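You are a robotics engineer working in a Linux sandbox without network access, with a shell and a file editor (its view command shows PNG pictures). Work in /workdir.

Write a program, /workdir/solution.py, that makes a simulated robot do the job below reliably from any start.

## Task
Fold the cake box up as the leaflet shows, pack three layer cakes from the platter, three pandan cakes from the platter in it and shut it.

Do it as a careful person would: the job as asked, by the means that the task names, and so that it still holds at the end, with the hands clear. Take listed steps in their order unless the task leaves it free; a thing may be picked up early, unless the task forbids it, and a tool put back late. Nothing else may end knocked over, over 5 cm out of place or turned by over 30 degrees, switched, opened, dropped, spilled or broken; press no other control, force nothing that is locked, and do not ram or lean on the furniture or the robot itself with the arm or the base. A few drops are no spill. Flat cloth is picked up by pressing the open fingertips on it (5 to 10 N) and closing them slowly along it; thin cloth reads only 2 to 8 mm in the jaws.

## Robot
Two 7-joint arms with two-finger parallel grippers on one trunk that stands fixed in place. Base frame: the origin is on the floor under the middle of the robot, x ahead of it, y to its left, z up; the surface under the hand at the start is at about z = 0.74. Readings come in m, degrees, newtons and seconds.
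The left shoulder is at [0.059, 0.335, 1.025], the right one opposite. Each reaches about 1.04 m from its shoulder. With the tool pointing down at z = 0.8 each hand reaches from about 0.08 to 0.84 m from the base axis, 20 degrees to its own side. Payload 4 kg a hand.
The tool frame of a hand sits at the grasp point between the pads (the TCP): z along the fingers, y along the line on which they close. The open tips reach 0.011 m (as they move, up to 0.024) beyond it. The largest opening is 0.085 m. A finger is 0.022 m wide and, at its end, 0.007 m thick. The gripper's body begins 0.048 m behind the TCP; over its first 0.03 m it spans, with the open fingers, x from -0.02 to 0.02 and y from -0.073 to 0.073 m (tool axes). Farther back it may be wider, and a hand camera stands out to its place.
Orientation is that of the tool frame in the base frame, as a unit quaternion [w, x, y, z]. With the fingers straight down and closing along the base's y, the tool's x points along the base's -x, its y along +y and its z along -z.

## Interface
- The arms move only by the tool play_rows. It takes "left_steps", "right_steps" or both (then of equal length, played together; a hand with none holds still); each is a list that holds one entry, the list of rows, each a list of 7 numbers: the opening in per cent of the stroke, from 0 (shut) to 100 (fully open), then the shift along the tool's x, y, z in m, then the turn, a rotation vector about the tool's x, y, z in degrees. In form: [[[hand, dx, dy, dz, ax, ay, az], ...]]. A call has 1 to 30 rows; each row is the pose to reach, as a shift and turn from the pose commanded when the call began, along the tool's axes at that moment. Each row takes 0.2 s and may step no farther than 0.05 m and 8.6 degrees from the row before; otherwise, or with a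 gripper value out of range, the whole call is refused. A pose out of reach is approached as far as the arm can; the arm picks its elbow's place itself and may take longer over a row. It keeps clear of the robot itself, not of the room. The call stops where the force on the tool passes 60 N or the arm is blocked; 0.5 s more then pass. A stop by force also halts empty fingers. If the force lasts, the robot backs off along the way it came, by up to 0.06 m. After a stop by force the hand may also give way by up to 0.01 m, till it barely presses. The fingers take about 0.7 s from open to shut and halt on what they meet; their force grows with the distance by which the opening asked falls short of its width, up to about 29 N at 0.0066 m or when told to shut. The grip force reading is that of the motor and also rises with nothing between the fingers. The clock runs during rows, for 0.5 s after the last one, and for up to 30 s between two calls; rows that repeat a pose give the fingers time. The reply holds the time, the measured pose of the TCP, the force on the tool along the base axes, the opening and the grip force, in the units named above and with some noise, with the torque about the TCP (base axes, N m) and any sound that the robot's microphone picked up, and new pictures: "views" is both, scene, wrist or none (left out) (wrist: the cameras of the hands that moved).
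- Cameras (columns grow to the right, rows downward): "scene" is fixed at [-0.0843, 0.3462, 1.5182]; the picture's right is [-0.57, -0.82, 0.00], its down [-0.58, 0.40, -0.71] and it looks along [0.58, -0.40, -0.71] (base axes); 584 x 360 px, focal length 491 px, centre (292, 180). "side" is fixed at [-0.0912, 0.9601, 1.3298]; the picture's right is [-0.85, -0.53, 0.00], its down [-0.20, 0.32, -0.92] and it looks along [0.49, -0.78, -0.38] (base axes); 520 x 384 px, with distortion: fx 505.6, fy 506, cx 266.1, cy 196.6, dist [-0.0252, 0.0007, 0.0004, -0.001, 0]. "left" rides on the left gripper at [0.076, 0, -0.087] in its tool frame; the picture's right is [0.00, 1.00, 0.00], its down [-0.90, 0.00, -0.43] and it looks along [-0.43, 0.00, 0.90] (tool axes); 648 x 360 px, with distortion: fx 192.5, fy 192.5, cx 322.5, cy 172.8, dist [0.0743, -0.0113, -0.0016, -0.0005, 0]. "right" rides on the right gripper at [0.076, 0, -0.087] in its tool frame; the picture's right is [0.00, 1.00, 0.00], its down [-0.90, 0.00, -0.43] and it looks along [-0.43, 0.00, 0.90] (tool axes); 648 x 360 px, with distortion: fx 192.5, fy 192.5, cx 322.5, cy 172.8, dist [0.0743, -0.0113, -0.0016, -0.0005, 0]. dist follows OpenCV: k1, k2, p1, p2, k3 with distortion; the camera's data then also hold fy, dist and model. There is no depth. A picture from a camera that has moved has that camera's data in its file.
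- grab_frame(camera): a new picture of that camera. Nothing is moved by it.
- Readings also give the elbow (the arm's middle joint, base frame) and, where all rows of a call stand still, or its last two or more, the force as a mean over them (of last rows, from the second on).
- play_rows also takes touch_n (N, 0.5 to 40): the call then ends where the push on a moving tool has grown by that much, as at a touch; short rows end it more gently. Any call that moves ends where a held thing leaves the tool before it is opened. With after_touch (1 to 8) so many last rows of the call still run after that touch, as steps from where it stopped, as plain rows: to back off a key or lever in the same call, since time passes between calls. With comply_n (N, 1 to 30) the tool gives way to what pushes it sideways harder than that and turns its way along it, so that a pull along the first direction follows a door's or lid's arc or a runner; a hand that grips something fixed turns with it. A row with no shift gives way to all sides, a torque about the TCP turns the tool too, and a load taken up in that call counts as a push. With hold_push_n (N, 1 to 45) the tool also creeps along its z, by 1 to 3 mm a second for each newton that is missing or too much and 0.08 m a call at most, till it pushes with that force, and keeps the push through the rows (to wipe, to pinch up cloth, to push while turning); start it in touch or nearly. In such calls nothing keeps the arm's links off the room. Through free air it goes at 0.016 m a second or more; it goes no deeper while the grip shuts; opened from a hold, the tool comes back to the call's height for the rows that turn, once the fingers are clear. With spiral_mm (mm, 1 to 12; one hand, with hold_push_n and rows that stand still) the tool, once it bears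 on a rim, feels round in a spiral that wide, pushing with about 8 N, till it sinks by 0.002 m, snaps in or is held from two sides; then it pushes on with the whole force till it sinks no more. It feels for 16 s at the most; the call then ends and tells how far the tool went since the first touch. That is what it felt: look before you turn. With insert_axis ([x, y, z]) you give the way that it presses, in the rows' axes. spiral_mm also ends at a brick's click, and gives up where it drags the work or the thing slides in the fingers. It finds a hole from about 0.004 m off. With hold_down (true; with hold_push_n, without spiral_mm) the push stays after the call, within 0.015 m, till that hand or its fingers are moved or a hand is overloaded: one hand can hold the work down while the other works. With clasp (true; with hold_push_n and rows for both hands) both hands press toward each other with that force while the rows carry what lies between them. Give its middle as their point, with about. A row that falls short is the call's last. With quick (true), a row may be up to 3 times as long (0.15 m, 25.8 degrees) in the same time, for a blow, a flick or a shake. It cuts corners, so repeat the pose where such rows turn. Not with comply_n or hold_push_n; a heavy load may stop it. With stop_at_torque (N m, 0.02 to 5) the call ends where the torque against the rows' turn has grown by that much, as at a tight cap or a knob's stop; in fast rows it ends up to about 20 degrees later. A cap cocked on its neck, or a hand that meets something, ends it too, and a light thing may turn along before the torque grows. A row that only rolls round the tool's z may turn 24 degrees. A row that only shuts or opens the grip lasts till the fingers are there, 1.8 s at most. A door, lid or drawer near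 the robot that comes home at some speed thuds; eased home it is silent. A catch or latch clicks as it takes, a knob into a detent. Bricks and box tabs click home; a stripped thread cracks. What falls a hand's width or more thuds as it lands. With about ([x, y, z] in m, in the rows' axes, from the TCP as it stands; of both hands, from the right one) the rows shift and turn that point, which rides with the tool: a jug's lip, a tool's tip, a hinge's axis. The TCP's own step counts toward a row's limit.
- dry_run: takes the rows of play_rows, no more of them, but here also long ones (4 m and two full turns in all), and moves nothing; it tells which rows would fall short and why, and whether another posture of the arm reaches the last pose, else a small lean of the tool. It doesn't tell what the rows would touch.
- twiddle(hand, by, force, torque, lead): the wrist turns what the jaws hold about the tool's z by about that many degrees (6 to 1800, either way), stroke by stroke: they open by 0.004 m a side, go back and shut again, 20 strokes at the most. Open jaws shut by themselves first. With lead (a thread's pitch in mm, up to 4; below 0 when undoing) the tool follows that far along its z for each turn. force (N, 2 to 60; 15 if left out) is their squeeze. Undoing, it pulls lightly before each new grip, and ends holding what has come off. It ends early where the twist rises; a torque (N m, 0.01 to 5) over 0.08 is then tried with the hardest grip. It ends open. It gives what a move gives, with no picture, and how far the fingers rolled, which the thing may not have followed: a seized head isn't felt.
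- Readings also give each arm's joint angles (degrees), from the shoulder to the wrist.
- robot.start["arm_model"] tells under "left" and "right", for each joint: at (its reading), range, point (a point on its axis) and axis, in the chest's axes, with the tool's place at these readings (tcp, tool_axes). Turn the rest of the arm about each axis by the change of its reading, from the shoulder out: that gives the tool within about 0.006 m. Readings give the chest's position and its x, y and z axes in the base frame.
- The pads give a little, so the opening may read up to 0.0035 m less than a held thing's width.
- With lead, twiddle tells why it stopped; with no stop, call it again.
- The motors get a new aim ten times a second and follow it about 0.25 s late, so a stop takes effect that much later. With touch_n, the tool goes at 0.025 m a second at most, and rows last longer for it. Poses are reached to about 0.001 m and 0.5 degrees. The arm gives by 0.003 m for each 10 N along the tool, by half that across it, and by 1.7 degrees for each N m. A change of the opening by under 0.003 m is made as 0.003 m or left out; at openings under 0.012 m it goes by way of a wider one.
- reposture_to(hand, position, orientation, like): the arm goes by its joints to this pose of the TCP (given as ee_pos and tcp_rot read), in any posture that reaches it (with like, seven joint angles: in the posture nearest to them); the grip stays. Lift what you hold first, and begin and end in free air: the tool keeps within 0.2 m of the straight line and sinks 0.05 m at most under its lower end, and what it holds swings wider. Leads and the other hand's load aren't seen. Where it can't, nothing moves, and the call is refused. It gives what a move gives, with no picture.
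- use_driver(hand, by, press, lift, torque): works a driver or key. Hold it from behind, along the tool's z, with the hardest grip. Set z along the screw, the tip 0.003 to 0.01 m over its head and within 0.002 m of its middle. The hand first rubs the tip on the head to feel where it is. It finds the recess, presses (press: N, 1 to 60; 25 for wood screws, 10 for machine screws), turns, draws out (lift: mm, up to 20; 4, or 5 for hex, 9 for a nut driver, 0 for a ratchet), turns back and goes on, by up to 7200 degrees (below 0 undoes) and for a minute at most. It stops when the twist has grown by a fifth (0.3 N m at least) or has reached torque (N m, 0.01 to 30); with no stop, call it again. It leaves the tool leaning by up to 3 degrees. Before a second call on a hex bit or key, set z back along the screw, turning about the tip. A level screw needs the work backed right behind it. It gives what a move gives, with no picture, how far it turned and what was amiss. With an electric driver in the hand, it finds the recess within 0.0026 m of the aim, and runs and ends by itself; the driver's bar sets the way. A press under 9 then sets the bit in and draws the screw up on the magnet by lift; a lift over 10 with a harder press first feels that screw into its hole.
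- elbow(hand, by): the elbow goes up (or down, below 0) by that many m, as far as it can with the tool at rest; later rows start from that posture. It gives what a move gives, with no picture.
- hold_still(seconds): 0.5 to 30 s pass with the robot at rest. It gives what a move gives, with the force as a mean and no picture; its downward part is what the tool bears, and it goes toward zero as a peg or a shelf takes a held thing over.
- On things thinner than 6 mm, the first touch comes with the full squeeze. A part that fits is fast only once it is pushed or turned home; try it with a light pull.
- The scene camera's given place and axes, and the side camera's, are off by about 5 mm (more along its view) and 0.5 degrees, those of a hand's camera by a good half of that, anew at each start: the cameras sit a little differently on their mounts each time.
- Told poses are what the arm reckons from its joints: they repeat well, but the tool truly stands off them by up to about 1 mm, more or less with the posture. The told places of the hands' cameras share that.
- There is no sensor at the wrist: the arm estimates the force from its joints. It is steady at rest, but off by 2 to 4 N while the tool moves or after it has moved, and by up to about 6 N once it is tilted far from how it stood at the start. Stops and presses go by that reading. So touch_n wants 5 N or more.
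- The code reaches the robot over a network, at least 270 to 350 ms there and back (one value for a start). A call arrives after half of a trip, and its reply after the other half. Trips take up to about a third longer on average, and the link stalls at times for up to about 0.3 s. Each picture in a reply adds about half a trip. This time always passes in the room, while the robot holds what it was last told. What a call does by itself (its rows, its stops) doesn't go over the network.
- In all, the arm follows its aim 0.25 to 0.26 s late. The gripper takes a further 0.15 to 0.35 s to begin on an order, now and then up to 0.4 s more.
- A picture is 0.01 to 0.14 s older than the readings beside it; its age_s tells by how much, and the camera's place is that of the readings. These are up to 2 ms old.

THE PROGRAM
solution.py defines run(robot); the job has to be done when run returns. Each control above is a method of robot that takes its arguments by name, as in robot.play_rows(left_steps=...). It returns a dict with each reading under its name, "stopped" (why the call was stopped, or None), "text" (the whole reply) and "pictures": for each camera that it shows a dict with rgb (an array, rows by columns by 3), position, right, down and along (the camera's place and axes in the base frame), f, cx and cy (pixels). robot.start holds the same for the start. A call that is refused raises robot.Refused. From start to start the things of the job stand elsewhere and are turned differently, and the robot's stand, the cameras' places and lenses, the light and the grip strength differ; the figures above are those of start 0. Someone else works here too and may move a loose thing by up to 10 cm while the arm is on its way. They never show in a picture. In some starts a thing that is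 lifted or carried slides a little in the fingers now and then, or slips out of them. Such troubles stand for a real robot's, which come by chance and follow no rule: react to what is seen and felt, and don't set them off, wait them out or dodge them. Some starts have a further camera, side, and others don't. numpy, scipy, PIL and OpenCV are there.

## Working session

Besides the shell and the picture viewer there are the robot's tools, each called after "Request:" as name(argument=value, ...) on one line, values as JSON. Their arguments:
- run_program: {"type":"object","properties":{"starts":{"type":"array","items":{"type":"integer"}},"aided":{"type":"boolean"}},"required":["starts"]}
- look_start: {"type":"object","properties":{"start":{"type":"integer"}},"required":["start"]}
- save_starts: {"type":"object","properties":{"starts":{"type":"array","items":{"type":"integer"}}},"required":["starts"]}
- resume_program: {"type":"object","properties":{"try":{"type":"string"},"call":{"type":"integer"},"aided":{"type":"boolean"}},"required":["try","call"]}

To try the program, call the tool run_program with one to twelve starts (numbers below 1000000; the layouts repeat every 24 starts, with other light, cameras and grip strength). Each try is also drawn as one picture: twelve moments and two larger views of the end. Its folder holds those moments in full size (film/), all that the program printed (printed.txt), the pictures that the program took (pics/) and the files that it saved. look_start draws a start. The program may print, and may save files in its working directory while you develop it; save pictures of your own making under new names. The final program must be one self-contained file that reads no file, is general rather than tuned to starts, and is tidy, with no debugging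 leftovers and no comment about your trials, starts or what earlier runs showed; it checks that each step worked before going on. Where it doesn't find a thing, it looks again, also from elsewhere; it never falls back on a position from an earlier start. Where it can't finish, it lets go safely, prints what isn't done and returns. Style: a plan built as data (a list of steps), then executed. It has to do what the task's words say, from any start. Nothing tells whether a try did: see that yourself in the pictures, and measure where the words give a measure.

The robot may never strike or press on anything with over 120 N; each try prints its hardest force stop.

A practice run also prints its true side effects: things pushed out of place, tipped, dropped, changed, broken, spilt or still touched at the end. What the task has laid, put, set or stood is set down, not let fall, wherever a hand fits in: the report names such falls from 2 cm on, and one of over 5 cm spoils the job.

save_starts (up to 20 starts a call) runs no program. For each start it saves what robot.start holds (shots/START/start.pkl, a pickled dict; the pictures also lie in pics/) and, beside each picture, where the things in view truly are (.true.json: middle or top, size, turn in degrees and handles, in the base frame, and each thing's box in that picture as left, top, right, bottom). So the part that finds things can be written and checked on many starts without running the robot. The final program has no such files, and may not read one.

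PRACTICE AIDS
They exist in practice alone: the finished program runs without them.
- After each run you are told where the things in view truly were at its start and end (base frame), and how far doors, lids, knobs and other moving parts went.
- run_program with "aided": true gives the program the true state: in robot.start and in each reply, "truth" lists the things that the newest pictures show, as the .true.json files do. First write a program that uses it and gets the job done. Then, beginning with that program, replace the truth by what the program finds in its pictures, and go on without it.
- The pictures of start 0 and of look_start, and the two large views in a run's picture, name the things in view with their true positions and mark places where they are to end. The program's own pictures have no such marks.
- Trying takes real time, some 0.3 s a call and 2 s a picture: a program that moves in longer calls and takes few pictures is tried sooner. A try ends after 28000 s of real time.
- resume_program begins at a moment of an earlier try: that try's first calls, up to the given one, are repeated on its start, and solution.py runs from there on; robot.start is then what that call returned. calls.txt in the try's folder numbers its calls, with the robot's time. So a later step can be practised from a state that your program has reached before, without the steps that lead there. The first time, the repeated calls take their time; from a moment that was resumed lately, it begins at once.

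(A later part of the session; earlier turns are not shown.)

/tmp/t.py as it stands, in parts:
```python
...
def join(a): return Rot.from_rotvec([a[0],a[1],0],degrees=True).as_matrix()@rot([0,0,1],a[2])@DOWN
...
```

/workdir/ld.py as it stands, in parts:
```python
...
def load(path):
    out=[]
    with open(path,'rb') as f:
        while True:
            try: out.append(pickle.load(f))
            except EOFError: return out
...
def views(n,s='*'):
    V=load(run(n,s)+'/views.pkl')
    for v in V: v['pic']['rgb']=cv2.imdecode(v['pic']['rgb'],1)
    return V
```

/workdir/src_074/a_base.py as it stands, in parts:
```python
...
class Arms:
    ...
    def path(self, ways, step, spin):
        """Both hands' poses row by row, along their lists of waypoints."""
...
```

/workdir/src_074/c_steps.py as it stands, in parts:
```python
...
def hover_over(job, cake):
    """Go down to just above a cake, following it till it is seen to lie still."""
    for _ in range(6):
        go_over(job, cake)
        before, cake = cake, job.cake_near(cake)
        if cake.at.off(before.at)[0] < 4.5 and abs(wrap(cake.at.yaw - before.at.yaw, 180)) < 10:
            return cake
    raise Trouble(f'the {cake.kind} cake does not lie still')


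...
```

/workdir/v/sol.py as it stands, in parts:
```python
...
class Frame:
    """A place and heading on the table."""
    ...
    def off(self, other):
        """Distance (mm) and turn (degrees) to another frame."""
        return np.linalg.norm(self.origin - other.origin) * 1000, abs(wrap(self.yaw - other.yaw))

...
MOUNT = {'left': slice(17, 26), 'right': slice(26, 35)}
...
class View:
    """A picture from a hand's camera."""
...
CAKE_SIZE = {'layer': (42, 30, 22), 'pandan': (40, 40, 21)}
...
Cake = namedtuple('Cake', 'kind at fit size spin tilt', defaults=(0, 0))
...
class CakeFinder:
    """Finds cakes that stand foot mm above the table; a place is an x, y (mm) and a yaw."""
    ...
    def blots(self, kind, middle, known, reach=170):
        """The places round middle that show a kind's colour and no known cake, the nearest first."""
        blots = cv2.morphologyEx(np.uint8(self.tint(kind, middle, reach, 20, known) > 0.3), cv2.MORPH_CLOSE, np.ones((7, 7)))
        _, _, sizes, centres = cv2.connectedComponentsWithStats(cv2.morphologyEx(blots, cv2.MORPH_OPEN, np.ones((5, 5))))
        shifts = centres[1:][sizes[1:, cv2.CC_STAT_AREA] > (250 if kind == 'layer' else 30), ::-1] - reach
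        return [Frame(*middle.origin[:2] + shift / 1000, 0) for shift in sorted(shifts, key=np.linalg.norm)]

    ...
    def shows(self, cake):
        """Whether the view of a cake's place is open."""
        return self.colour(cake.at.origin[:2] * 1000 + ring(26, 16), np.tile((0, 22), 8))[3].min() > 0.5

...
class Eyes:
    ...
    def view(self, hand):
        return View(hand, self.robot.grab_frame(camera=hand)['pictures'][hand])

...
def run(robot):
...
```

```bash
cd /workdir; cat > v/g2.py <<'E'
import json,glob,sys,collections
for d in sorted(glob.glob(f'/workdir/runs/{sys.argv[1]}_start*')):
    G=collections.defaultdict(list)
    for k,relief,a,w,g,s in json.load(open(d+'/g.json')): G[k,str(relief)].append((a,w,g,s))
    print(d[-8:])
    for k,v in G.items(): print(' ',*k,' '.join('%+.1f/%.1f%s'%(w-a,g,s) for a,w,g,s in v))
E
python3 v/g2.py 076
```

```text
6_start0
  l 0.7 +0.3/1.9 +0.7/2.2 +0.5/0.6 +0.5/0.9 +0.3/0.3 +0.9/1.0 +0.7/2.0 +0.5/1.3 +0.6/1.3 +0.4/1.2 +0.3/0.9 +0.4/1.5 +0.2/0.9 +0.4/1.4 +0.6/1.3 +0.3/0.9
  l 1.0 -0.2/2.7 +0.3/0.4 +1.7/0.1 +0.5/1.3 +0.6/1.5 -0.4/1.6 +0.2/1.3 +1.0/1.5 +0.4/1.3 +0.6/1.2 +0.2/0.9 +0.4/1.4 +0.9/0.0 +0.1/0.1 -0.5/0.3 +0.2/0.0
  l 1.4 -0.1/2.7 +0.7/1.5 +2.5/0.0 +0.1/2.4 +0.9/1.1 +0.3/1.2 +0.4/1.6 +0.0/1.5 +0.8/0.3 +0.1/2.1 +1.2/0.0 +0.3/0.8 +0.4/1.2 +0.6/1.0 +0.6/1.4 +0.0/0.3
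  p 0 +0.2/1.0 +0.4/0.9 +0.5/0.1S +0.4/0.7 +0.6/1.5 +0.2/0.8 +0.5/0.8S +0.3/0.1S +0.1/0.1 +0.7/0.6 -0.1/0.1S +0.7/0.2 +0.3/0.7 +0.4/0.6 +0.5/0.9 +0.4/0.3
  p 0.7 +0.1/0.6 +0.7/1.4 +0.9/1.5 +0.5/1.1 +0.1/1.3 -0.4/1.5 +0.8/1.6 +0.7/1.3 +0.9/0.9 +0.6/1.4 +0.7/0.7 +0.6/1.6 +0.1/1.3 +0.8/1.5 +0.3/1.4 +0.7/1.4
  p 1.2 +0.6/0.8 +0.7/0.6 +0.6/1.3 +0.6/0.9 +0.8/1.2 +0.6/0.8 +0.8/0.5 +1.4/0.3 +0.6/1.1 +0.4/0.4 +2.0/0.3 +0.5/0.2 +0.4/0.8 +2.4/0.1 +0.2/0.4 +0.4/0.5
_start19
  l 0.7 +0.9/0.5 -0.4/3.1 +0.6/1.0 +0.9/1.1 +0.9/0.0 +0.9/1.1 +0.4/1.5 +0.9/1.1 +2.1/0.1 +0.9/0.7 +0.0/0.3 +0.8/0.9 +0.7/1.2 +0.8/1.1 +0.7/1.4 +0.6/0.9
  l 1.0 +0.5/1.2 +0.9/0.4 +0.1/1.4 +0.9/1.9 +0.4/1.7 +0.9/0.9 +0.4/2.0 +0.4/0.6 +0.8/1.9 +0.5/1.1 +0.7/2.3 +1.2/1.0 +1.1/1.4 +2.0/0.0 +0.5/2.0 +0.6/1.3
  l 1.4 +0.7/1.5 +0.8/1.9 +0.5/1.2 +0.9/1.3 +0.5/1.6 +0.6/1.6 +1.2/1.0 +2.0/0.0 +1.0/1.0 +1.1/1.0 +1.0/1.4 +0.7/2.0 +0.6/1.9 +1.0/1.2 +0.7/1.1 +0.6/1.1
  p 0 +0.6/1.1 +0.9/0.7S +0.4/1.1 +0.8/1.2 +0.8/1.1S +0.4/1.1 +0.5/1.3 +0.9/1.1 +0.3/0.8 +0.5/1.2 +0.7/1.8 +0.5/1.1 +0.6/1.3 +0.8/0.9 +0.6/1.7 +0.6/1.3
  p 0.7 +0.5/1.0 +0.6/0.8 +0.4/1.0 +0.9/1.4 +0.7/1.1 +0.6/0.4 +0.8/1.4 +0.8/1.4 +0.3/1.9 +0.2/0.8 +0.5/1.1 +0.3/1.7 +1.1/0.8 +0.7/1.3 +1.7/0.2 +0.7/1.1
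  p 1.2 +0.8/1.7 +1.1/1.1 +0.7/1.4 +0.9/1.2 +0.7/1.9 +1.2/1.3 +0.5/2.2 +0.9/1.3 +0.6/2.1 +1.0/1.0 +0.7/1.5 +0.6/1.3 +0.9/1.0 +0.3/1.6 +1.0/1.0 +0.6/1.2
6_start2
  l 0.7 +0.6/1.0 +0.5/1.0 +0.9/1.2 +0.3/1.3 +0.6/1.3 +1.2/0.0 +0.7/0.2 -0.2/0.0 -0.0/0.1 -0.1/0.1 -0.3/0.1 -0.3/0.0 -0.5/0.0 +0.7/0.1 +0.5/0.1 +0.1/0.0
  l 1.0 +0.9/1.5 -0.5/2.4 +0.6/0.8 +0.9/0.9 +0.5/1.9 +0.8/0.8 +0.0/1.5 +0.5/1.2 +0.7/0.8 +1.1/1.0 -0.0/0.9 -0.6/2.4 +0.5/1.0 +0.6/1.6 +0.4/0.9 +0.5/1.3
  l 1.4 +0.1/1.8 -0.1/1.2 +0.6/1.5 +0.4/1.2 +0.2/1.5 +0.3/1.5 +0.9/1.2 +2.2/0.4 +2.6/0.0 +2.0/0.0 +0.0/1.3 +0.2/0.9 -0.0/1.0 +0.3/0.0 +0.4/1.4 +0.3/0.1
  p 0 +0.6/1.3 -0.1/2.2 -0.1/2.4 +0.6/1.5 +0.8/0.5S +0.5/0.5 +0.6/0.1S +0.8/0.9 +0.3/0.7S +0.9/0.6 +0.3/1.1 +0.7/0.0S +0.5/1.1 +0.4/1.3 +0.8/0.8 +0.3/1.3S
  p 0.7 -0.2/2.1 +0.6/1.0 +0.8/0.8 -0.1/2.5 +0.7/1.3 +0.8/1.1 +0.7/2.3 +1.0/1.0 +0.7/1.5 +1.2/1.5 +0.6/1.7 +0.6/1.1 +1.3/1.4 +0.7/1.2 -0.4/1.6 +0.6/1.1
  p 1.2 +1.8/0.0 +0.4/1.1 +0.6/1.4 +0.8/0.2 +0.4/1.1 -0.1/1.5 +2.3/0.5 +0.8/1.1 +1.2/1.3 +0.8/1.2 +1.1/1.1 +1.1/0.9 +0.7/1.9 +1.2/1.2 +0.8/0.7 +0.3/1.2
_start21
  l 0.7 -0.7/2.6 -0.3/2.0 +0.4/1.3 +0.5/1.3 -0.1/0.9 +1.8/0.1 +1.2/0.0 +0.5/0.1 +0.0/1.1 +0.3/0.1 -0.3/0.1 +0.3/0.0 +0.7/0.0 +0.6/0.1 -0.2/0.0 +0.7/0.0
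  l 1.0 +0.2/1.5 +0.4/1.2 +0.3/0.4 +0.7/1.4 +0.2/1.4 -0.5/2.2 +0.6/1.2 +0.4/1.5 -0.5/2.8 -0.4/1.8 +0.7/1.3 +1.0/0.0 -0.0/0.1 -0.0/0.0 +0.8/0.1 +0.2/0.0
  l 1.4 +0.2/1.0 +0.7/1.3 +0.5/0.8 +2.0/0.1 +0.6/0.3 +0.6/0.3 +2.6/0.0 +0.2/0.1 -0.0/0.0 +0.6/0.1 +0.2/0.1 +0.2/0.1 +0.3/0.1 +0.5/0.0 +0.6/0.2 +0.5/0.0
  p 0 +0.7/0.8 -0.2/1.5 +0.2/0.5 +0.7/1.0 +0.6/0.9 +0.1/0.8 -0.0/2.4 -0.2/1.5 -0.2/1.6 -0.2/1.7 +0.4/1.2 +0.7/0.8 +0.1/0.0S +0.1/1.3 +0.7/0.3 +0.5/0.6
  p 0.7 +0.9/1.3 +0.6/0.9 -0.2/1.6 -0.1/2.2 +0.2/0.5 +0.4/1.0 -0.1/1.9 +0.2/0.7 +0.4/1.0 +1.0/0.1 -0.0/1.4 +0.4/0.7 +0.6/0.2 -0.1/1.7 +0.2/0.6 -0.6/1.4
  p 1.2 +0.2/1.8 +0.7/1.1 +1.2/1.0 +0.3/1.7 +0.4/1.3 +0.5/0.9 +0.8/0.9 +8.0/1.6 +0.8/1.3 +2.3/0.2 +1.0/1.3 +6.1/1.4 +2.0/2.3 +0.5/0.6 +1.8/0.6 +0.6/1.0
```

```bash
cd /workdir; python3 - <<'E'
import json,glob,collections
for d in sorted(glob.glob('/workdir/runs/076_start*')):
    G=collections.defaultdict(list)
    for k,relief,a,w,g,s in json.load(open(d+'/g.json')): G[k,relief].append((a,w,g,s))
    print(d[-8:])
    for k,v in G.items():
        if k[0]=='l' or k[1]==0: print(' ',*k,' '.join('%.1f>%.1f%s'%(a-20-10*(k[0]=='p'),w-20-10*(k[0]=='p'),'S' if s else '!' if g<0.25 else '') for a,w,g,s in v))
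E
```

```text
6_start0
  l 0.7 7.8>8.1 7.4>8.1 8.2>8.7 7.9>8.4 8.4>8.7 7.5>8.4 7.4>8.1 7.9>8.4 8.1>8.7 7.7>8.1 8.1>8.4 7.7>8.1 8.2>8.4 8.3>8.7 7.8>8.4 8.1>8.4
  l 1.0 7.5>7.3 8.1>8.4 8.2>9.9! 7.6>8.1 7.8>8.4 7.9>7.5 8.5>8.7 7.4>8.4 8.3>8.7 7.6>8.1 8.2>8.4 8.2>8.7 7.5>8.4! 8.3>8.4! 8.0>7.5 8.5>8.7!
  l 1.4 7.4>7.3 7.4>8.1 7.4>9.9! 7.4>7.5 7.5>8.4 8.4>8.7 7.7>8.1 7.5>7.5 8.5>9.3 7.4>7.5 8.1>9.3! 8.1>8.4 7.7>8.1 7.8>8.4 7.8>8.4 8.4>8.4
  p 0 7.8>8.0 7.9>8.3 7.8>8.3S 7.6>8.0 7.1>7.7 7.5>7.7 7.2>7.7S 6.8>7.1S 7.9>8.0! 7.0>7.7 6.9>6.8S 7.3>8.0! 7.7>8.0 7.6>8.0 7.2>7.7 7.3>7.7
_start19
  l 0.7 8.0>8.9 8.1>7.7 8.3>8.9 8.4>9.3 8.4>9.3! 8.0>8.9 7.7>8.1 7.6>8.5 7.9>10.0! 7.6>8.5 8.5>8.5 8.1>8.9 7.8>8.5 8.1>8.9 7.4>8.1 7.9>8.5
  l 1.0 8.4>8.9 8.4>9.3 8.4>8.5 7.6>8.5 8.5>8.9 8.0>8.9 8.1>8.5 8.5>8.9 7.8>8.5 8.4>8.9 7.8>8.5 7.7>8.9 8.2>9.3 8.4>10.4! 7.6>8.1 7.9>8.5
  l 1.4 8.2>8.9 7.7>8.5 8.4>8.9 8.4>9.3 8.0>8.5 7.9>8.5 7.7>8.9 8.0>10.0! 7.9>8.9 8.2>9.3 7.5>8.5 7.4>8.1 7.9>8.5 7.5>8.5 8.2>8.9 8.3>8.9
  p 0 7.6>8.2 6.9>7.8S 7.9>8.2 7.0>7.8 7.0>7.8S 7.8>8.2 7.3>7.8 7.3>8.2 7.9>8.2 6.9>7.4 7.1>7.8 7.7>8.2 7.2>7.8 7.4>8.2 7.2>7.8 7.6>8.2
6_start2
  l 0.7 7.9>8.5 8.3>8.8 7.6>8.5 8.2>8.5 7.4>8.0 7.6>8.8! 8.1>8.8! 7.7>7.5! 7.5>7.5! 7.6>7.5! 7.8>7.5! 7.8>7.5! 8.0>7.5! 8.1>8.8! 8.3>8.8! 7.4>7.5!
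  l 1.0 7.6>8.5 7.7>7.2 7.9>8.5 7.9>8.8 8.0>8.5 8.0>8.8 8.0>8.0 8.0>8.5 8.1>8.8 7.4>8.5 8.5>8.5 8.1>7.5 8.3>8.8 7.9>8.5 8.1>8.5 7.5>8.0
  l 1.4 7.4>7.5 8.1>8.0 7.9>8.5 7.6>8.0 8.3>8.5 7.7>8.0 7.6>8.5 7.9>10.1 7.5>10.1! 7.6>9.6! 8.0>8.0 8.3>8.5 7.5>7.5 8.2>8.5! 7.6>8.0 8.5>8.8!
  p 0 7.0>7.6 6.9>6.8 6.9>6.8 7.5>8.1 7.3>8.1S 7.6>8.1 7.5>8.1S 7.3>8.1 7.3>7.6S 7.2>8.1 7.8>8.1 7.7>8.4S 7.6>8.1 7.7>8.1 7.6>8.4 6.8>7.1S
_start21
  l 0.7 7.8>7.1 7.9>7.6 7.7>8.1 7.8>8.3 8.4>8.3 8.1>9.9! 7.6>8.8! 8.3>8.8! 8.1>8.1 7.8>8.1! 8.4>8.1! 7.8>8.1! 8.5>9.2! 7.5>8.1! 8.3>8.1! 8.5>9.2!
  l 1.0 8.1>8.3 7.7>8.1 8.0>8.3 8.1>8.8 7.9>8.1 7.6>7.1 7.6>8.1 7.9>8.3 7.6>7.1 8.0>7.6 7.4>8.1 8.2>9.2! 8.1>8.1! 8.1>8.1! 8.4>9.2! 7.9>8.1!
  l 1.4 8.1>8.3 7.4>8.1 7.8>8.3 7.7>9.7! 7.5>8.1 7.5>8.1 8.2>10.8! 7.9>8.1! 8.1>8.1! 7.5>8.1! 7.9>8.1! 7.9>8.1! 7.8>8.1! 8.3>8.8! 7.5>8.1! 7.6>8.1!
  p 0 7.7>8.4 7.0>6.8 7.8>8.0 6.8>7.5 7.4>8.0 7.9>8.0 7.3>7.3 7.5>7.3 7.5>7.3 7.5>7.3 7.1>7.5 7.3>8.0 7.4>7.5S 7.2>7.3 7.7>8.4 7.9>8.4
```

```bash
cd /workdir; python3 - <<'E'
import json,collections,numpy as np
R=collections.defaultdict(list)
for s in (1,12,21,4,7):
  for r in json.load(open(f'/workdir/runs/064_start{s}/g.json')): R[r[0],r[1]].append((s,*r[2:]))
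for k in sorted(R):
    v=R[k]; ok=[r for r in v if len(r)>7]
    print(k,len(v),'bad',[r for r in v if len(r)<=7],'a %.1f w %.1f g %.1f'%tuple(np.mean([(r[1],r[3],r[4]) for r in ok],0)),'unlifted',sum(r[7]<4 for r in ok))
for s in (1,12,21,4,7):
  G=[r for r in json.load(open(f'/workdir/runs/064_start{s}/g.json')) if r[0]=='layer']
  print(s,' '.join('%.1f'%(r[4]+r[5]/1.3-29) for r in G))
n=0
for s in (1,12,21,4):
  for k,d,rec in json.load(open(f'runs/063_start{s}/g.json')):
    print(s,k[0],d,len(rec),[r for r in rec if r[5] or r[3]>5 or r[4]>2.0 or abs(r[2])>1.5])
E
```

```text
('layer', 0) 37 bad [(7, 27.5, 27.5, 27.3, 8.8, 1.4, 0)] a 28.0 w 28.2 g 1.5 unlifted 0
('layer', 1) 39 bad [(21, 28.3, 28.3, 28.8, 0.0, 2.4, 1)] a 28.8 w 28.9 g 1.2 unlifted 1
('layer', 2) 38 bad [(4, 27.8, 27.9, 27.6, 0.0, 2.3, 1), (7, 28.35, 28.1, 30.4, 2.7, 1.4, 0)] a 28.7 w 28.8 g 1.1 unlifted 0
('layer', 3) 37 bad [] a 28.0 w 28.2 g 1.6 unlifted 0
('layer', 4) 37 bad [] a 28.7 w 28.8 g 1.2 unlifted 0
('layer', 5) 37 bad [] a 29.2 w 29.3 g 0.9 unlifted 0
('pandan', 0) 31 bad [(4, 36.3, 36.3, 35.7, 9.4, 1.2, 0)] a 37.4 w 37.7 g 1.5 unlifted 0
('pandan', 1) 33 bad [(21, 37.5, 37.5, 38.0, 0.0, 2.4, 1)] a 38.1 w 38.3 g 1.1 unlifted 0
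('pandan', 2) 34 bad [(12, 37.0, 37.1, 37.7, 0.9, 2.3, 1), (4, 37.4, 37.5, 33.6, 20.3, 1.5, 0)] a 38.1 w 38.4 g 0.9 unlifted 0
('pandan', 3) 33 bad [(1, 37.55, 37.1, 38.0, 0.1, 2.2, 1), (21, 37.45, 37.5, 38.0, 0.0, 2.2, 1)] a 37.3 w 37.7 g 1.4 unlifted 0
('pandan', 4) 31 bad [] a 38.3 w 38.5 g 0.8 unlifted 0
('pandan', 5) 31 bad [(21, 38.35, 38.4, 38.4, 0.2, 2.1, 1)] a 38.6 w 38.8 g 0.7 unlifted 1
1 0.7 0.7 0.3 1.5 0.6 0.1 0.8 0.7 0.4 1.3 1.4 1.2 0.8 0.4 0.3 0.3 0.8 0.4 0.5 0.6 0.6 0.8 1.5 0.1 0.4 1.1 0.2 1.1 1.0 0.3 0.2 0.5 0.1 0.2 1.1 0.1 1.1 0.9 0.4 1.1 1.5 0.2 0.8 0.1 0.3 1.3 1.8 0.3 0.2 1.1 0.6 1.0 1.1 0.6
12 0.4 0.8 0.2 1.2 1.2 0.2 1.3 0.3 1.0 0.9 1.1 0.7 0.7 0.3 0.3 0.6 0.8 0.3 0.8 0.7 0.9 0.1 0.5 0.6 0.4 0.6 1.1 0.6 0.8 0.0 0.3 1.5 0.3 0.9 1.0 0.3 0.6 0.6 0.6 0.0 0.7 0.4 0.8 0.9 0.6 0.5 0.8 0.3 1.2 0.2 0.5 0.9 1.2 0.4
21 0.4 0.5 -0.2 0.4 0.1 -0.4 1.5 0.5 0.2 0.3 0.9 -0.0 1.3 -0.1 0.1 0.3 1.5 0.2 -0.1 0.5 0.2 0.6 0.9 0.8 0.4 0.2 -0.1 0.3 0.8 0.3 1.3 0.3 -1.1 0.5 1.1 0.2 1.7 -0.1 0.0 1.5 0.3 -0.2 0.3 0.3 0.0 0.7 0.6 0.1 -0.2
4 0.8 0.6 1.1 0.5 1.8 0.6 0.7 0.9 0.7 0.8 1.0 -0.1 0.9 0.3 1.0 0.7 1.4 0.9 0.7 -1.4 0.5 0.7 1.1 0.4 0.7 1.0 1.2 0.8 0.6 0.5 0.9 0.2 0.7 1.0 0.4 0.6 0.9 0.7
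7 0.5 0.8 0.8 0.8 1.4 0.7 1.1 0.4 0.2 1.2 1.5 0.8 0.5 1.2 0.9 0.4 1.2 0.2 3.5 3.5 0.8 0.5 0.6 0.7 0.9 1.0 0.5 0.9 1.4 5.1
1 l 0.1 14 []
1 l 0.2 14 []
1 l 0.3 14 []
1 p 0.1 14 [[0.05, 0.5, 0.55, 0.0, 2.2, 1, 37.1]]
1 p 0.2 14 [[0.35, 0.5, 0.55, 1.1, 2.2, 0, 37.1], [0.15, 0.5, 0.75, 0.2, 2.4, 1, 36.8], [-0.05, -0.1, 0.35, 0.7, 2.3, 1, 36.8]]
1 p 0.3 14 []
12 l 0.1 14 []
12 l 0.2 14 []
12 l 0.3 14 []
12 p 0.1 14 []
12 p 0.2 14 []
12 p 0.3 14 [[0.25, 0.5, -0.25, 0.2, 2.3, 1, 37.1], [0.05, -0.1, -2.95, 24.0, 1.5, 0, 36.8]]
21 l 0.1 14 []
21 l 0.2 14 []
21 l 0.3 14 [[0.05, 0.4, 0.15, 0.1, 2.1, 1, 28.1]]
21 p 0.1 14 []
21 p 0.2 14 []
21 p 0.3 14 [[0.25, 0.1, 2.95, 0.0, 2.5, 0, 36.8]]
4 l 0.1 14 []
4 l 0.2 14 []
4 l 0.3 14 [[0.45, 0.1, -0.15, 0.0, 2.2, 1, 27.3]]
4 p 0.1 14 [[0.45, -0.3, 0.75, 0.3, 2.2, 1, 36.9]]
4 p 0.2 14 []
4 p 0.3 14 [[0.45, -0.3, -1.05, 20.4, 1.4, 0, 36.9], [0.45, 0.9, 0.15, 0.8, 2.3, 1, 36.9]]
```

```bash
cd /workdir; for s in 9 21; do echo "=== $s"; cat runs/074_start$s/printed.txt | cut -c1-150 | tail -12; done; awk '/## pack layer cake 2/{p=1} p' runs/074_start9/log.txt | grep -v "view_above\|go_over\|^[0-9]* *$" | sed 's/([-0-9 ]* t0)//' | cut -c1-170 | head -60
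```

```text
=== 9
a layer cake has slipped out of the jaws
a layer cake has slipped out of the jaws
pack layer cake 2: stopped in row 6 (left hand): the force on the tool passed its limit at 60 N (the readings are from after the stop); the commanded 
pack layer cake 3: stopped in row 1 (left hand): the force on the tool changed by as much as was asked; the commanded pose now lies on the row's line,
pack layer cake 3: stopped in row 2 (left hand): the force on the tool changed by as much as was asked; the commanded pose now lies on the row's line,
pack layer cake 3: stopped in row 2 (left hand): the force on the tool changed by as much as was asked; the commanded pose now lies on the row's line,
pack layer cake 3: stopped in row 2 (left hand): the force on the tool changed by as much as was asked; the commanded pose now lies on the row's line,
pack layer cake 3: stopped in row 1 (left hand): the force on the tool changed by as much as was asked; the commanded pose now lies on the row's line,
Not done: pack layer cake 3; pack pandan cake 1; pack pandan cake 2; pack pandan cake 3; swing the lid over and tuck its flap in; press the lid home
=== 21
a layer cake has slipped out of the jaws
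a layer cake has slipped out of the jaws
pack layer cake 2: the fallen layer cake is not in sight
a layer cake has slipped out of the jaws
pack layer cake 2: the fallen layer cake is not in sight
pack layer cake 3: the layer cake is gone
pack layer cake 3: the layer cake is gone
pack layer cake 3: the layer cake is gone
pack layer cake 3: the layer cake is gone
pack layer cake 3: the layer cake is gone
Not done: pack layer cake 3; pack pandan cake 1; pack pandan cake 2; pack pandan cake 3; swing the lid over and tuck its flap in; press the lid home
## pack layer cake 2
403 TRY 0
406 cake moved by 1.0 fit 0.93 room 28
407 close_on:1104    cake[  2.  -0. -52.] t0 w44.4 g0.1 
408 close_on:1105    cake[  2.  -0. -24.] t0 w44.4 g0.0 
409 close_on:1106    cake[  0.   0. -23.] t0 w28.7 g1.1 
410 pack_cake:1181    cake[  0.  -0. -22.] t0 w28.7 g2.0 
DROP at y -84
411 MOVED layer cake [0.49  0.033 0.758] tilt 144
411 pack_cake:1181    w36.4 g0.1 
418 LOST layer (42, 30, 22) 0 yaw 340 fit 0.90 at [-50. -98.] room 1 ('err', array([ -3.,  -4., -18.]), 'tilt', 144)
419 draw_clear:1127    cake[  8.   0. -86.] t144 w0.0 g32.9 
420 draw_clear:1128   l2,-2,7 cake[  6.  -4. -38.] t156 w0.0 g33.0 
421 draw_clear:1129    cake[ 10.  -8. -34.] t179 w0.0 g32.1 stopped in row 6 (left hand): the force on the tool passed its limit at 60 N (the readings are from after the 
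425 look q0.29 shift 4 1.0  l-20,-250:0.89 l-42,-103:0.74 l-53,2:0.64 p7,-184:1.20 p-59,-157:1.01 p-123,-133:1.84
425 TRY 1
428 cake moved by 1.0 fit 0.92 room 28
429 close_on:1104    cake[  1.   1. -52.] t0 w44.4 g0.1 
430 close_on:1105    cake[  1.   1. -24.] t0 w44.4 g0.1 
431 close_on:1106    cake[  1.   1. -22.] t0 w28.7 g1.3 
432 pack_cake:1181    cake[  1.   1. -22.] t0 w28.7 g0.9 
433 pack_cake:1181    cake[  1.  -0. -23.] t0 w28.7 g1.6 
435 set_down:1114    cake[  2.  -1. -21.] t0 w28.7 g1.6 
436 set_down:1115    cake[  3.  -1. -22.] t0 w35.7 g0.1 
437 set_down:1116    cake[  3.  -2. -83.] t0 w35.7 g0.0 
441 look q0.33 shift 0 0.1  l-43,-103:0.73 l-2,2:0.72 l-53,2:0.55 p6,-185:1.17 p-60,-156:1.05 p-125,-131:1.70
   -> True 0.435 -0.072 177.5 RS=88 LS=88 RFE=92 LFE=95 RBE=90 LBE=89 FW=91 TOP=90 IW=180 BW=35 RW=92 LW=91 FL=65 elb [ 0.17 -0.32  1.43]
## pack layer cake 3
441 TRY 0
444 cake moved by 0.7 fit 0.92 room 7
445 close_on:1104    cake[  3.  -1. -74.] t180 w36.7 g0.0 
446 close_on:1105    cake[  3.  -2. -62.] t180 w36.7 g0.1 stopped in row 1 (left hand): the force on the tool changed by as much as was asked; the commanded pose now lies
450 look q0.34 shift 0 0.1  l-42,-103:0.75 l-2,3:0.74 l-52,2:0.54 p6,-185:1.14 p-59,-157:1.01 p-125,-131:1.70
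450 TRY 1
453 cake moved by 0.6 fit 0.93 room 7
454 close_on:1104    cake[  3.  -1. -74.] t180 w37.1 g0.1 
455 close_on:1105    cake[  4.  -1. -62.] t180 w37.1 g0.1 stopped in row 2 (left hand): the force on the tool changed by as much as was asked; the commanded pose now lies
459 look q0.33 shift 0 0.0  l-42,-103:0.74 l-2,2:0.71 l-52,2:0.55 p6,-185:1.17 p-59,-157:1.05 p-125,-131:1.70
459 TRY 2
462 cake moved by 0.6 fit 0.92 room 7
463 close_on:1104    cake[  3.  -2. -74.] t180 w37.4 g0.0 
464 close_on:1105    cake[  3.  -1. -62.] t180 w37.4 g0.0 stopped in row 2 (left hand): the force on the tool changed by as much as was asked; the commanded pose now lies
468 look q0.33 shift 1 0.2  l-42,-104:0.74 l-2,2:0.70 l-52,1:0.54 p7,-186:1.15 p-58,-158:1.00 p-124,-133:1.70
468 TRY 3
471 cake moved by 0.8 fit 0.93 room 8
472 close_on:1104    cake[  3.  -2. -74.] t180 w36.7 g0.1 
473 close_on:1105    cake[  3.  -2. -62.] t180 w36.7 g0.1 stopped in row 2 (left hand): the force on the tool changed by as much as was asked; the commanded pose now lies
477 look q0.33 shift 1 0.2  l-43,-104:0.75 l-2,2:0.74 l-52,1:0.56 p6,-186:1.15 p-60,-158:1.01 p-125,-132:1.70
477 TRY 4
480 cake moved by 0.5 fit 0.92 room 8
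481 close_on:1104    cake[  3.  -2. -74.] t180 w37.1 g0.0 
482 MOVED layer cake [ 0.489 -0.078  0.754] tilt 180
482 close_on:1105    cake[  3.  -1. -62.] t180 w37.1 g0.7 stopped in row 1 (left hand): the force on the tool changed by as much as was asked; the commanded pose now lies
486 look q0.32 shift 1 0.3  l-42,-104:0.74 l-2,2:0.74 l-52,1:0.53 p7,-186:1.13 p-58,-158:1.03
   -> False 0.435 -0.073 177.2 RS=88 LS=88 RFE=92 LFE=95 RBE=90 LBE=89 FW=91 TOP=90 IW=180 BW=35 RW=92 LW=91 FL=65 elb [ 0.17 -0.32  1.43]
```

```bash
cd /workdir; for s in 21 0 3; do echo "=== $s"; grep -n "DROP\|MOVED\|LOST\|TRY\|## pack\|look q" runs/074_start$s/log.txt | awk '/## pack/{p=1} p' | cut -d: -f2- | cut -c1-135 | { if [ $s = 21 ]; then sed -n '9,26p'; elif [ $s = 0 ]; then sed -n '1,9p'; else awk '/## pack pandan cake 2/{p=1} p' | head -32; fi; }; done; cat runs/074_start3/printed.txt | cut -c1-80 | tail -12; cat ld.py
```

```text
=== 21
403 look q0.32 shift 0 0.0  l-53,0:0.59 p-73,-212:0.55 p-136,-241:0.47 p-199,-270:0.31 l-230,-205:0.46
## pack layer cake 2
403 TRY 0
DROP at y -68
411 MOVED layer cake [ 0.487 -0.169  0.764] tilt 90
418 LOST layer (22, 30, 42) 90 yaw 260 fit 0.89 at [-53. -47.] room 22 ('err', array([  1.,  -1., -24.]), 'tilt', 90)
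438 LOST layer (22, 30, 42) 90 yaw 260 fit 0.88 at [-55. -48.] room 20 ('err', array([  2.,   1., -24.]), 'tilt', 90)
457 LOST layer (22, 30, 42) 90 yaw 260 fit 0.86 at [-56. -48.] room 18 ('err', array([  1.,   1., -24.]), 'tilt', 90)
467 LOST layer (22, 30, 42) 90 yaw 260 fit 0.85 at [-53. -47.] room 21 ('err', array([  1.,   1., -24.]), 'tilt', 90)
474 MOVED layer cake [ 0.667 -0.022  0.765] tilt 90
490 look q0.33 shift 0 0.2  l-52,-0:0.61 p-72,-213:0.54 p-135,-242:0.47 p-198,-270:0.33
490 TRY 1
494 MOVED layer cake [ 0.569 -0.035  0.755] tilt 0
519 look q0.32 shift 1 0.0  l-52,-1:0.61 p-72,-213:0.55 p-135,-242:0.49 l-132,-186:0.66 p-201,-271:1.29
519 TRY 2
535 look q0.33 shift 0 0.0  l1,0:0.73 l-53,-1:0.53 p-72,-213:0.52 p-135,-242:0.45 p-198,-270:0.33 l-233,-216:0.54
## pack layer cake 3
535 TRY 0
=== 0
## pack layer cake 1
348 TRY 0
DROP at y -68
356 MOVED layer cake [0.484 0.049 0.758] tilt 90
370 look q0.29 shift 0 0.0  l75,-198:0.98 l-64,-218:0.76 p66,-130:0.77 p-3,-139:0.60 p-72,-147:0.45
370 TRY 1
387 look q0.29 shift 0 0.0  l-63,-218:0.76 l-53,1:0.59 p66,-129:0.78 p-3,-138:0.56 p-72,-147:0.42
## pack layer cake 2
387 TRY 0
=== 3
## pack pandan cake 2
549 TRY 0
DROP at y -173
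557 MOVED pandan cake [0.552 0.288 0.758] tilt 74
567 LOST pandan (26, 40, 38) 73 yaw 92 fit 0.96 at [-121. -286.] room 28 ('err', array([  3.,   0., -18.]), 'tilt', 74)
602 look q0.29 shift 0 0.0  l48,1:0.79 l-53,1:0.54 l-4,2:0.42 p-32,42:0.63 p15,-269:0.60 p3,-334:0.52
602 TRY 1
620 look q0.28 shift 0 0.1  l48,2:0.79 l-53,1:0.54 l-4,2:0.51 p-32,42:0.64 p29,42:0.62 p3,-334:0.60
## pack pandan cake 3
620 TRY 0
DROP at y -105
629 MOVED pandan cake [0.424 0.103 0.758] tilt 33
652 look q0.28 shift 1 0.2  l48,1:0.79 l-53,1:0.54 l-5,2:0.53 p-32,42:0.65 p29,42:0.61
652 TRY 1
665 look q0.28 shift 0 0.0  l48,1:0.80 l-53,1:0.53 l-5,2:0.55 p29,42:0.68 p-32,42:0.65
665 TRY 2
678 look q0.28 shift 0 0.0  l48,1:0.81 l-53,1:0.52 l-5,2:0.52 p-32,42:0.65 p29,42:0.64
678 TRY 3
697 look q0.28 shift 0 0.0  l48,1:0.82 l-53,1:0.50 l-4,2:0.51 p-32,41:0.56 p29,42:0.55
697 TRY 4
710 look q0.29 shift 0 0.0  l48,1:0.78 l-53,1:0.52 l-4,2:0.52 p-32,42:0.64 p29,42:0.61
a layer cake has slipped out of the jaws
a pandan cake has slipped out of the jaws
pack pandan cake 1: the fallen pandan cake is not in sight
a pandan cake has slipped out of the jaws
pack pandan cake 2: the fallen pandan cake is not in sight
a pandan cake has slipped out of the jaws
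pack pandan cake 3: the fallen pandan cake is not in sight
pack pandan cake 3: the pandan cake is gone
pack pandan cake 3: the pandan cake is gone
pack pandan cake 3: the pandan cake is gone
pack pandan cake 3: the pandan cake is gone
Not done: pack pandan cake 3; swing the lid over and tuck its flap in; press the
import pickle,glob,cv2
def load(path):
    out=[]
    with open(path,'rb') as f:
        while True:
            try: out.append(pickle.load(f))
            except EOFError: return out
def run(n,s='*'): return sorted(glob.glob(f'/workdir/runs/{n:03d}_start{s}'))[0]
def views(n,s='*'):
    V=load(run(n,s)+'/views.pkl')
    for v in V: v['pic']['rgb']=cv2.imdecode(v['pic']['rgb'],1)
    return V
```

```bash
cd /workdir; python3 - <<'E'
import sys; sys.path.insert(0,'/workdir')
from ld import *
import numpy as np
ims=[]
for s,lo,hi,k in ((0,357,369,2),(21,475,489,3),(3,630,660,4)):
    V=[v for v in views(74,str(s)) if lo<=v['n']<=hi and v['cam']=='left' and v['who'] in('view_above','cake_near')]
    print(s,[(v['n'],v['who']) for v in V])
    for v in (V[:k] if s!=3 else V[:3]+V[-1:]):
        im=v['pic']['rgb'][...,::-1].copy(); cv2.putText(im,f"{s}: {v['n']} {v['who']}",(5,20),0,0.6,(0,255,255),2); ims.append(im)
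while len(ims)%3: ims.append(0*ims[0])
cv2.imwrite('v/o.png',np.vstack([np.hstack(ims[i:i+3]) for i in range(0,len(ims),3)]))
E
```

```text
0 [(360, 'view_above'), (363, 'view_above'), (366, 'view_above')]
21 [(480, 'view_above'), (483, 'view_above'), (486, 'view_above')]
3 [(633, 'view_above'), (636, 'view_above'), (639, 'view_above'), (642, 'view_above'), (645, 'view_above'), (648, 'view_above')]
```

View /workdir/v/o.png

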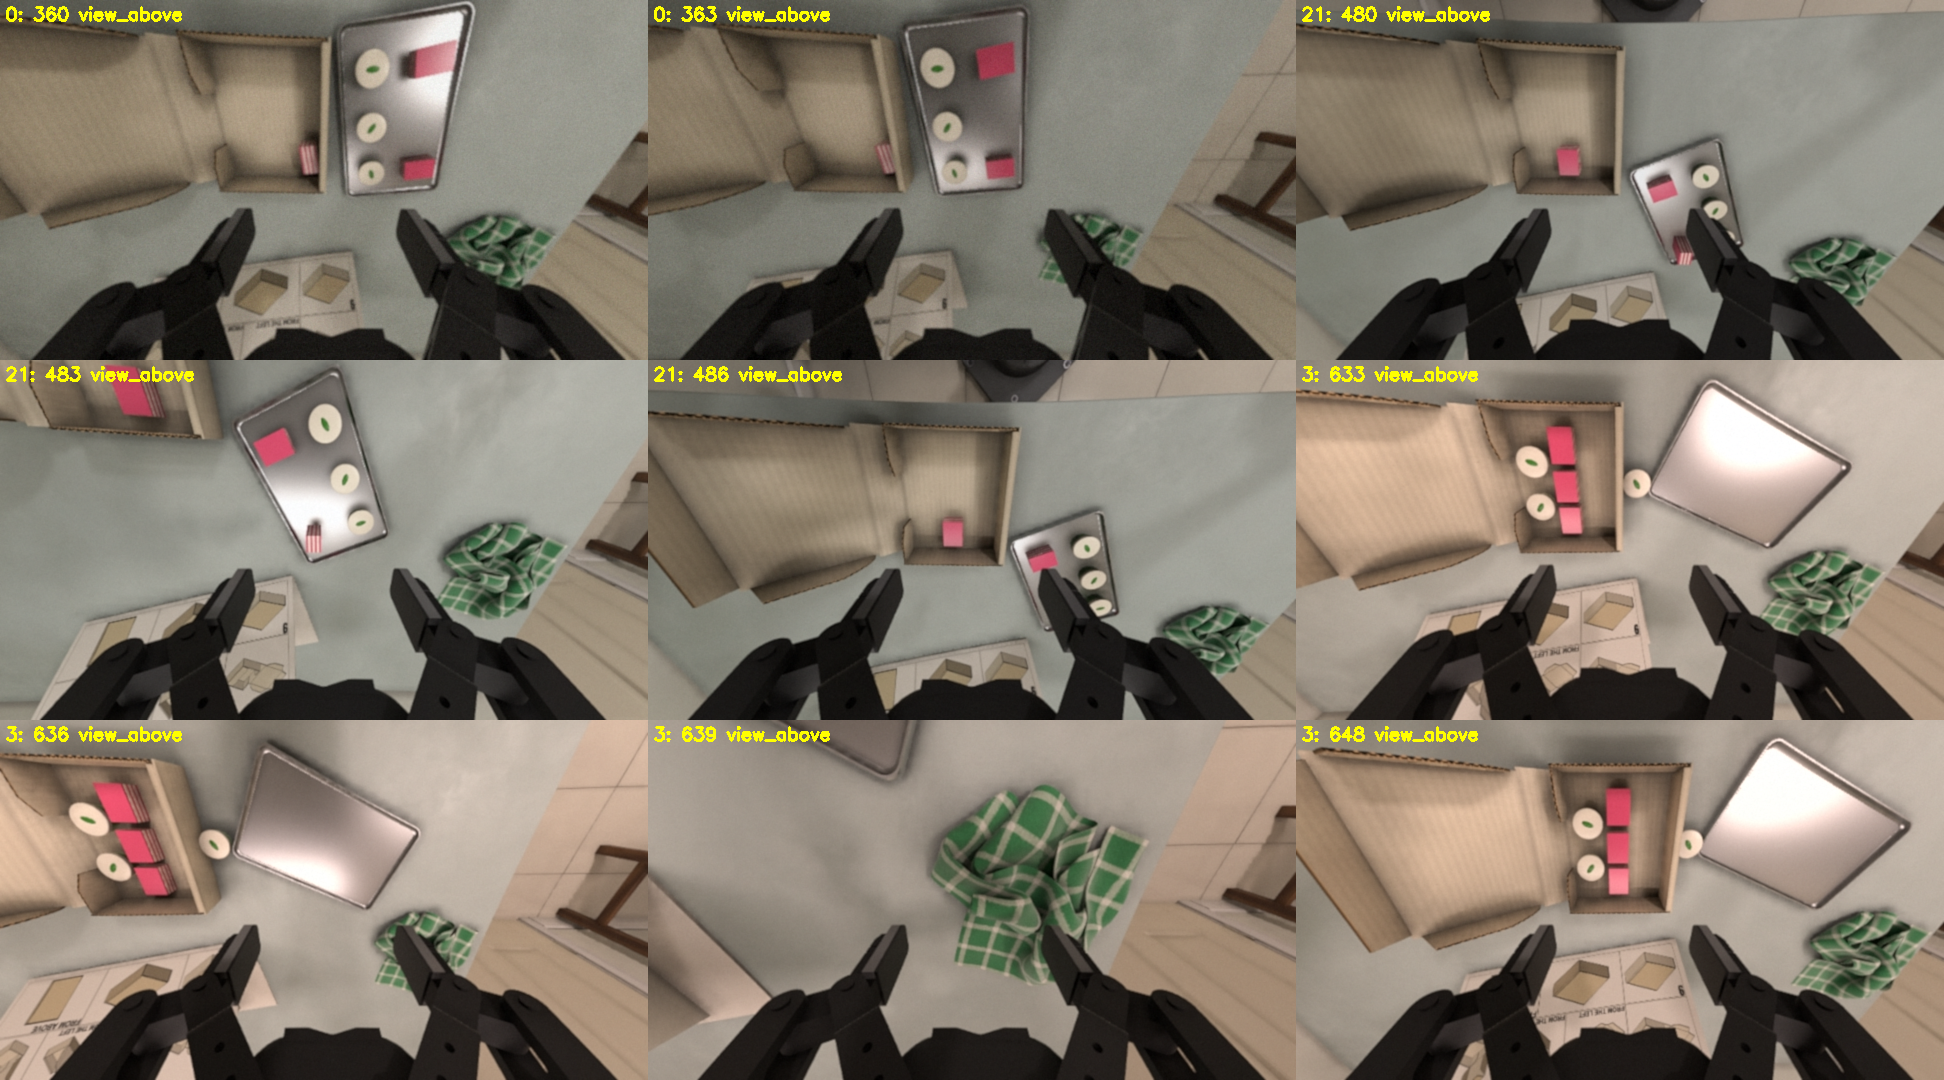

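```bash
cd /workdir; cat src/b_eyes.py; ./mk.sh final; cp solution.py v/sol.py; cat > v/bl.py <<'E'
import sys; sys.path[:0]=['/workdir','/workdir/v']
from ld import *
from sol import *
import sol, pickle, os
if not os.path.exists('v/wide.pkl'):
    W=[]
    for s in (0,2,3,4,7,9,10,13,16,19,21,22):
        for v in load(run(74,str(s))+'/views.pkl'):
            if v['cam']=='left' and v['who']=='view_above' and v['aim']['left'][0][2]>0.9: W.append((s,v))
    pickle.dump(W,open('v/wide.pkl','wb'))
W=pickle.load(open('v/wide.pkl','rb')); print(len(W)); print(W[0][1].keys(), W[0][1]['pic'].keys())
E
python3 v/bl.py; sed -n '/^class View/,/^def /p' src/b_model.py | head -60
```

```text
class Eyes:
    """Keeps track of the box through the hands' cameras."""

    def __init__(self, robot):
        self.robot = robot
        self.state = np.zeros(MOUNT['right'].stop)

    def view(self, hand):
        return View(hand, self.robot.grab_frame(camera=hand)['pictures'][hand])

    def views(self, hands=HANDS):
        return [self.view(hand) for hand in hands]

    def box(self):
        return Frame(*self.state[:2] / 1000, self.state[2])

    def angles(self):
        """Each panel's fold; that of the inner wall is counted from the front wall."""
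        angles = {name: self.state[JOINT[name]] for name in NAMES[1:]}
        angles['inner wall'] += angles['wall top']
        return angles

    def expecting(self, box):
        return np.r_[box.x * 1000, box.y * 1000, box.yaw, self.state[3:]]

    def find_blank(self, views, around):
        """Search the table around a place for the flat blank, however it is turned."""
        state = search(views, search(views, self.expecting(around), 220, 180, 5), 24, 9, 2)
        state = refine(views, state, spread(20, mounts=1), (5, 4, 3, 2))
        self.state[:3] = state[:3]
        return quality(views, state) > LEAST_BOX_FIT

    def calibrate(self, views):
        """Find the errors in the cameras' told places from views of the blank with the wrists turned."""
        self.state = refine(views, self.state, spread(20, mounts=1), (6, 5, 4, 3, 2, 2))

    def find_box(self, views, box, panels, reach):
        """Find the box within reach (mm) of where it is expected, and the folds of these panels."""
        state = locate(views, self.expecting(box), panels, reach)
        found = quality(views, state) > LEAST_BOX_FIT
        if found:
            self.state = state
        return found

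    def box_has_moved(self, views, box):
        expected = self.expecting(box)
        found = locate(views, expected)
        before, now = evidence(views, np.array([expected, found]))
        return np.hypot(*(found - expected)[:2]) > 10 and now > before + 15

    def cake_finder(self, view, foot=PLATTER_FLOOR):
        """The left arm's own shift is left in, as that arm both sees and takes the cakes."""
        return CakeFinder(view, self.state[MOUNT['left']] * np.repeat([1, 1, 0], 3), foot)
class View:
    """A picture from a hand's camera."""

    def __init__(self, hand, picture):
        self.hand, self.picture = hand, picture
        self.eye = np.float32(picture['position']) * 1000
        self.axes = np.float32([picture[k] for k in ('right', 'down', 'along')])
        self.rgb = picture['rgb'].astype(np.float32) + 8
        grey = self.rgb.mean(2)
        dark = np.uint8(grey < 8 + 0.22 * np.percentile(grey, 80))
        self.open = 1 - cv2.dilate(cv2.morphologyEx(dark, cv2.MORPH_OPEN, np.ones((7, 7))), np.ones((7, 7)))
        self.layers = {}

    def project(self, points, mount):
        """Pixels of points (mm), given the errors in the camera's told place."""
        axes = np.float32(self.axes.T @ Rotation.from_rotvec(mount[..., 3:6], degrees=True).as_matrix())
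        c = (points - np.float32(self.eye + mount[..., None, 6:])) @ axes - np.float32(mount[..., None, :3])
        depth = np.maximum(c[..., 2], 0.4 * np.sqrt(c[..., 0] ** 2 + c[..., 1] ** 2) + 1e-3)
        x, y = c[..., 0] / depth, c[..., 1] / depth
        k1, k2, p1, p2, k3 = map(float, self.picture.get('dist', [0] * 5))
        r = x * x + y * y
        gain = 1 + r * (k1 + r * (k2 + r * k3)) + 2 * p1 * y + 2 * p2 * x
        f, cx, cy = (float(self.picture[k]) for k in ('f', 'cx', 'cy'))
        return np.stack([f * (x * gain + p2 * r) + cx, float(self.picture.get('fy', f)) * (y * gain + p1 * r) + cy], -1)

    def sample(self, image, pixels):
        flat = np.float32(pixels).reshape(-1, pixels.shape[-2], 2)
        return cv2.remap(image, flat, None, cv2.INTER_LINEAR).reshape(pixels.shape[:-1] + image.shape[2:])

    def outline(self, points, along, weight, mount):
        """Pixels, outward normals and weights of edge spots."""
        pixels = self.project(points, mount)
        dx, dy = np.moveaxis(self.project(points + along, mount) - pixels, -1, 0)
        normals = np.stack([dy, -dx], -1) / np.sqrt(dx * dx + dy * dy + 1e-9)[..., None]
        return pixels, normals, weight * self.sample(self.open, pixels)

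    def edges(self, states):
        return self.outline(*BLANK.edges(states, self.eye), states[:, MOUNT[self.hand]])

    def response(self, pixels, normals, scale):
        """How much each place looks like an edge of card: a change of tint or shade, or a dark line."""
        if scale not in self.layers:
            red, _, blue = np.log(cv2.GaussianBlur(self.rgb, (0, 0), scale * 1.2)).transpose(2, 0, 1)
            light, around = (np.log(cv2.GaussianBlur(self.rgb.mean(2), (0, 0), scale * blur)) for blur in (0.7, 3))
            self.layers[scale] = np.dstack([light - around, red - blue])
        inner, middle, outer = (self.sample(self.layers[scale], pixels + k * scale * normals) for k in (-2, 0, 2))
        tint = (inner[..., 1] - outer[..., 1]) / 0.18
        line = (np.minimum(inner[..., 0], outer[..., 0]) - middle[..., 0]) / 0.16
        shade = np.abs(inner[..., 0] - outer[..., 0]) / 0.17
        return np.maximum(np.maximum(tint, line), np.tanh(shade) * 0.9 / scale)

    def evidence(self, pixels, normals, weight, scale):
        """For each spot, how far the picture speaks for (+) or against (-) an edge there."""
        return weight * (np.tanh(1.3 * self.response(pixels, normals, scale)) - 0.4)


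def evidence(views, states, scale=1):Traceback (most recent call last):
  File "/workdir/v/bl.py", line 8, in <module>
    for v in load(run(74,str(s))+'/views.pkl'):
                  ~~~^^^^^^^^^^^
TypeError: run() takes 1 positional argument but 2 were given
```

```bash
cd /workdir; export OMP_NUM_THREADS=1 OPENBLAS_NUM_THREADS=1; cat > v/bl.py <<'E'
import sys; sys.path[:0]=['/workdir','/workdir/v']
import ld
from sol import *
import sol, pickle, os, collections
if not os.path.exists('v/wide.pkl'):
    W=[]
    for s in (0,2,3,4,7,9,10,13,16,19,21,22):
        for v in ld.load(ld.run(74,str(s))+'/views.pkl'):
            if v['cam']=='left' and v['who']=='view_above' and v['aim']['left'][0][2]>0.9: W.append((s,v))
    pickle.dump(W,open('v/wide.pkl','wb'))
W=pickle.load(open('v/wide.pkl','rb')); print(len(W))
def new(self,kind,middle,known,reach=170,blur=BL if 'BL' in dir() else 0,least=0):
    tint=cv2.GaussianBlur(self.tint(kind,middle,reach,20,known),(0,0),blur)
    _,_,_,centres=cv2.connectedComponentsWithStats(np.uint8(tint>least))
    return [Frame(*middle.origin[:2]+shift/1000,0) for shift in sorted(centres[1:,::-1]-reach,key=np.linalg.norm)]
R=collections.defaultdict(lambda:collections.Counter())
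for s,v in W:
    pic=dict(v['pic']); pic['rgb']=cv2.imdecode(pic['rgb'],1); view=View('left',pic)
    f=CakeFinder(view,v['state'][MOUNT['left']]*np.repeat([1,1,0],3)); mid=Frame(view.eye[0]/1000+0.06,view.eye[1]/1000,0)
    T=[t for t in v['truth'] if t['name'].endswith(' cake')]
    C=[Cake(t['name'][:-5],Frame(*t['centre'][:2],t['yaw']),1,CAKE_SIZE[t['name'][:-5]]) for t in T]
    for t,c in zip(T,C):
        tilt=t['tilt']; cls='up' if tilt<10 else 'down' if tilt>170 else 'side'
        if c.at.off(mid)[0]>160 or not f.shows(c) or (cls=='up' and (s+v['n'])%3): continue
        known=[k for k in C if k is not c]
        for name,fn in [('old',lambda:f.blots(c.kind,mid,known))]+[((b,l),lambda b=b,l=l:new(f,c.kind,mid,known,blur=b,least=l)) for b,l in (((5,0.1),(5,0.2),(3,0.2)) if c.kind=='layer' else ((2,0.1),(2,0.2),(3,0.1),(1.5,0.2)))]:
            B=fn(); d=[b.off(c.at)[0] for b in B]; k=next((i for i,x in enumerate(d) if x<20),None)
            R[c.kind,cls,str(name)]['miss' if k is None else min(k,3)]+=1
for k in sorted(R): print(k,dict(R[k]))
E
time python3 v/bl.py
```

```text
147
('layer', 'down', '(3, 0.2)') {0: 55, 1: 3}
('layer', 'down', '(5, 0.1)') {0: 54, 1: 4}
('layer', 'down', '(5, 0.2)') {0: 57, 1: 1}
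('layer', 'down', 'old') {0: 58}
('layer', 'side', '(3, 0.2)') {'miss': 1, 0: 30, 1: 1}
('layer', 'side', '(5, 0.1)') {0: 31, 1: 1}
('layer', 'side', '(5, 0.2)') {'miss': 2, 0: 30}
('layer', 'side', 'old') {'miss': 6, 0: 26}
('layer', 'up', '(3, 0.2)') {0: 89, 1: 3}
('layer', 'up', '(5, 0.1)') {0: 88, 1: 4}
('layer', 'up', '(5, 0.2)') {0: 90, 1: 2}
('layer', 'up', 'old') {0: 92}
('pandan', 'down', '(1.5, 0.2)') {0: 7}
('pandan', 'down', '(2, 0.1)') {0: 7}
('pandan', 'down', '(2, 0.2)') {0: 7}
('pandan', 'down', '(3, 0.1)') {0: 7}
('pandan', 'down', 'old') {0: 7}
('pandan', 'side', '(1.5, 0.2)') {0: 15}
('pandan', 'side', '(2, 0.1)') {0: 15}
('pandan', 'side', '(2, 0.2)') {0: 15}
('pandan', 'side', '(3, 0.1)') {0: 15}
('pandan', 'side', 'old') {0: 15}
('pandan', 'up', '(1.5, 0.2)') {0: 104, 1: 4}
('pandan', 'up', '(2, 0.1)') {0: 104, 1: 4}
('pandan', 'up', '(2, 0.2)') {0: 108}
('pandan', 'up', '(3, 0.1)') {0: 104, 1: 4}
('pandan', 'up', 'old') {0: 51, 'miss': 57}
real	0m34.518s
user	0m34.608s
sys	0m1.068s
```

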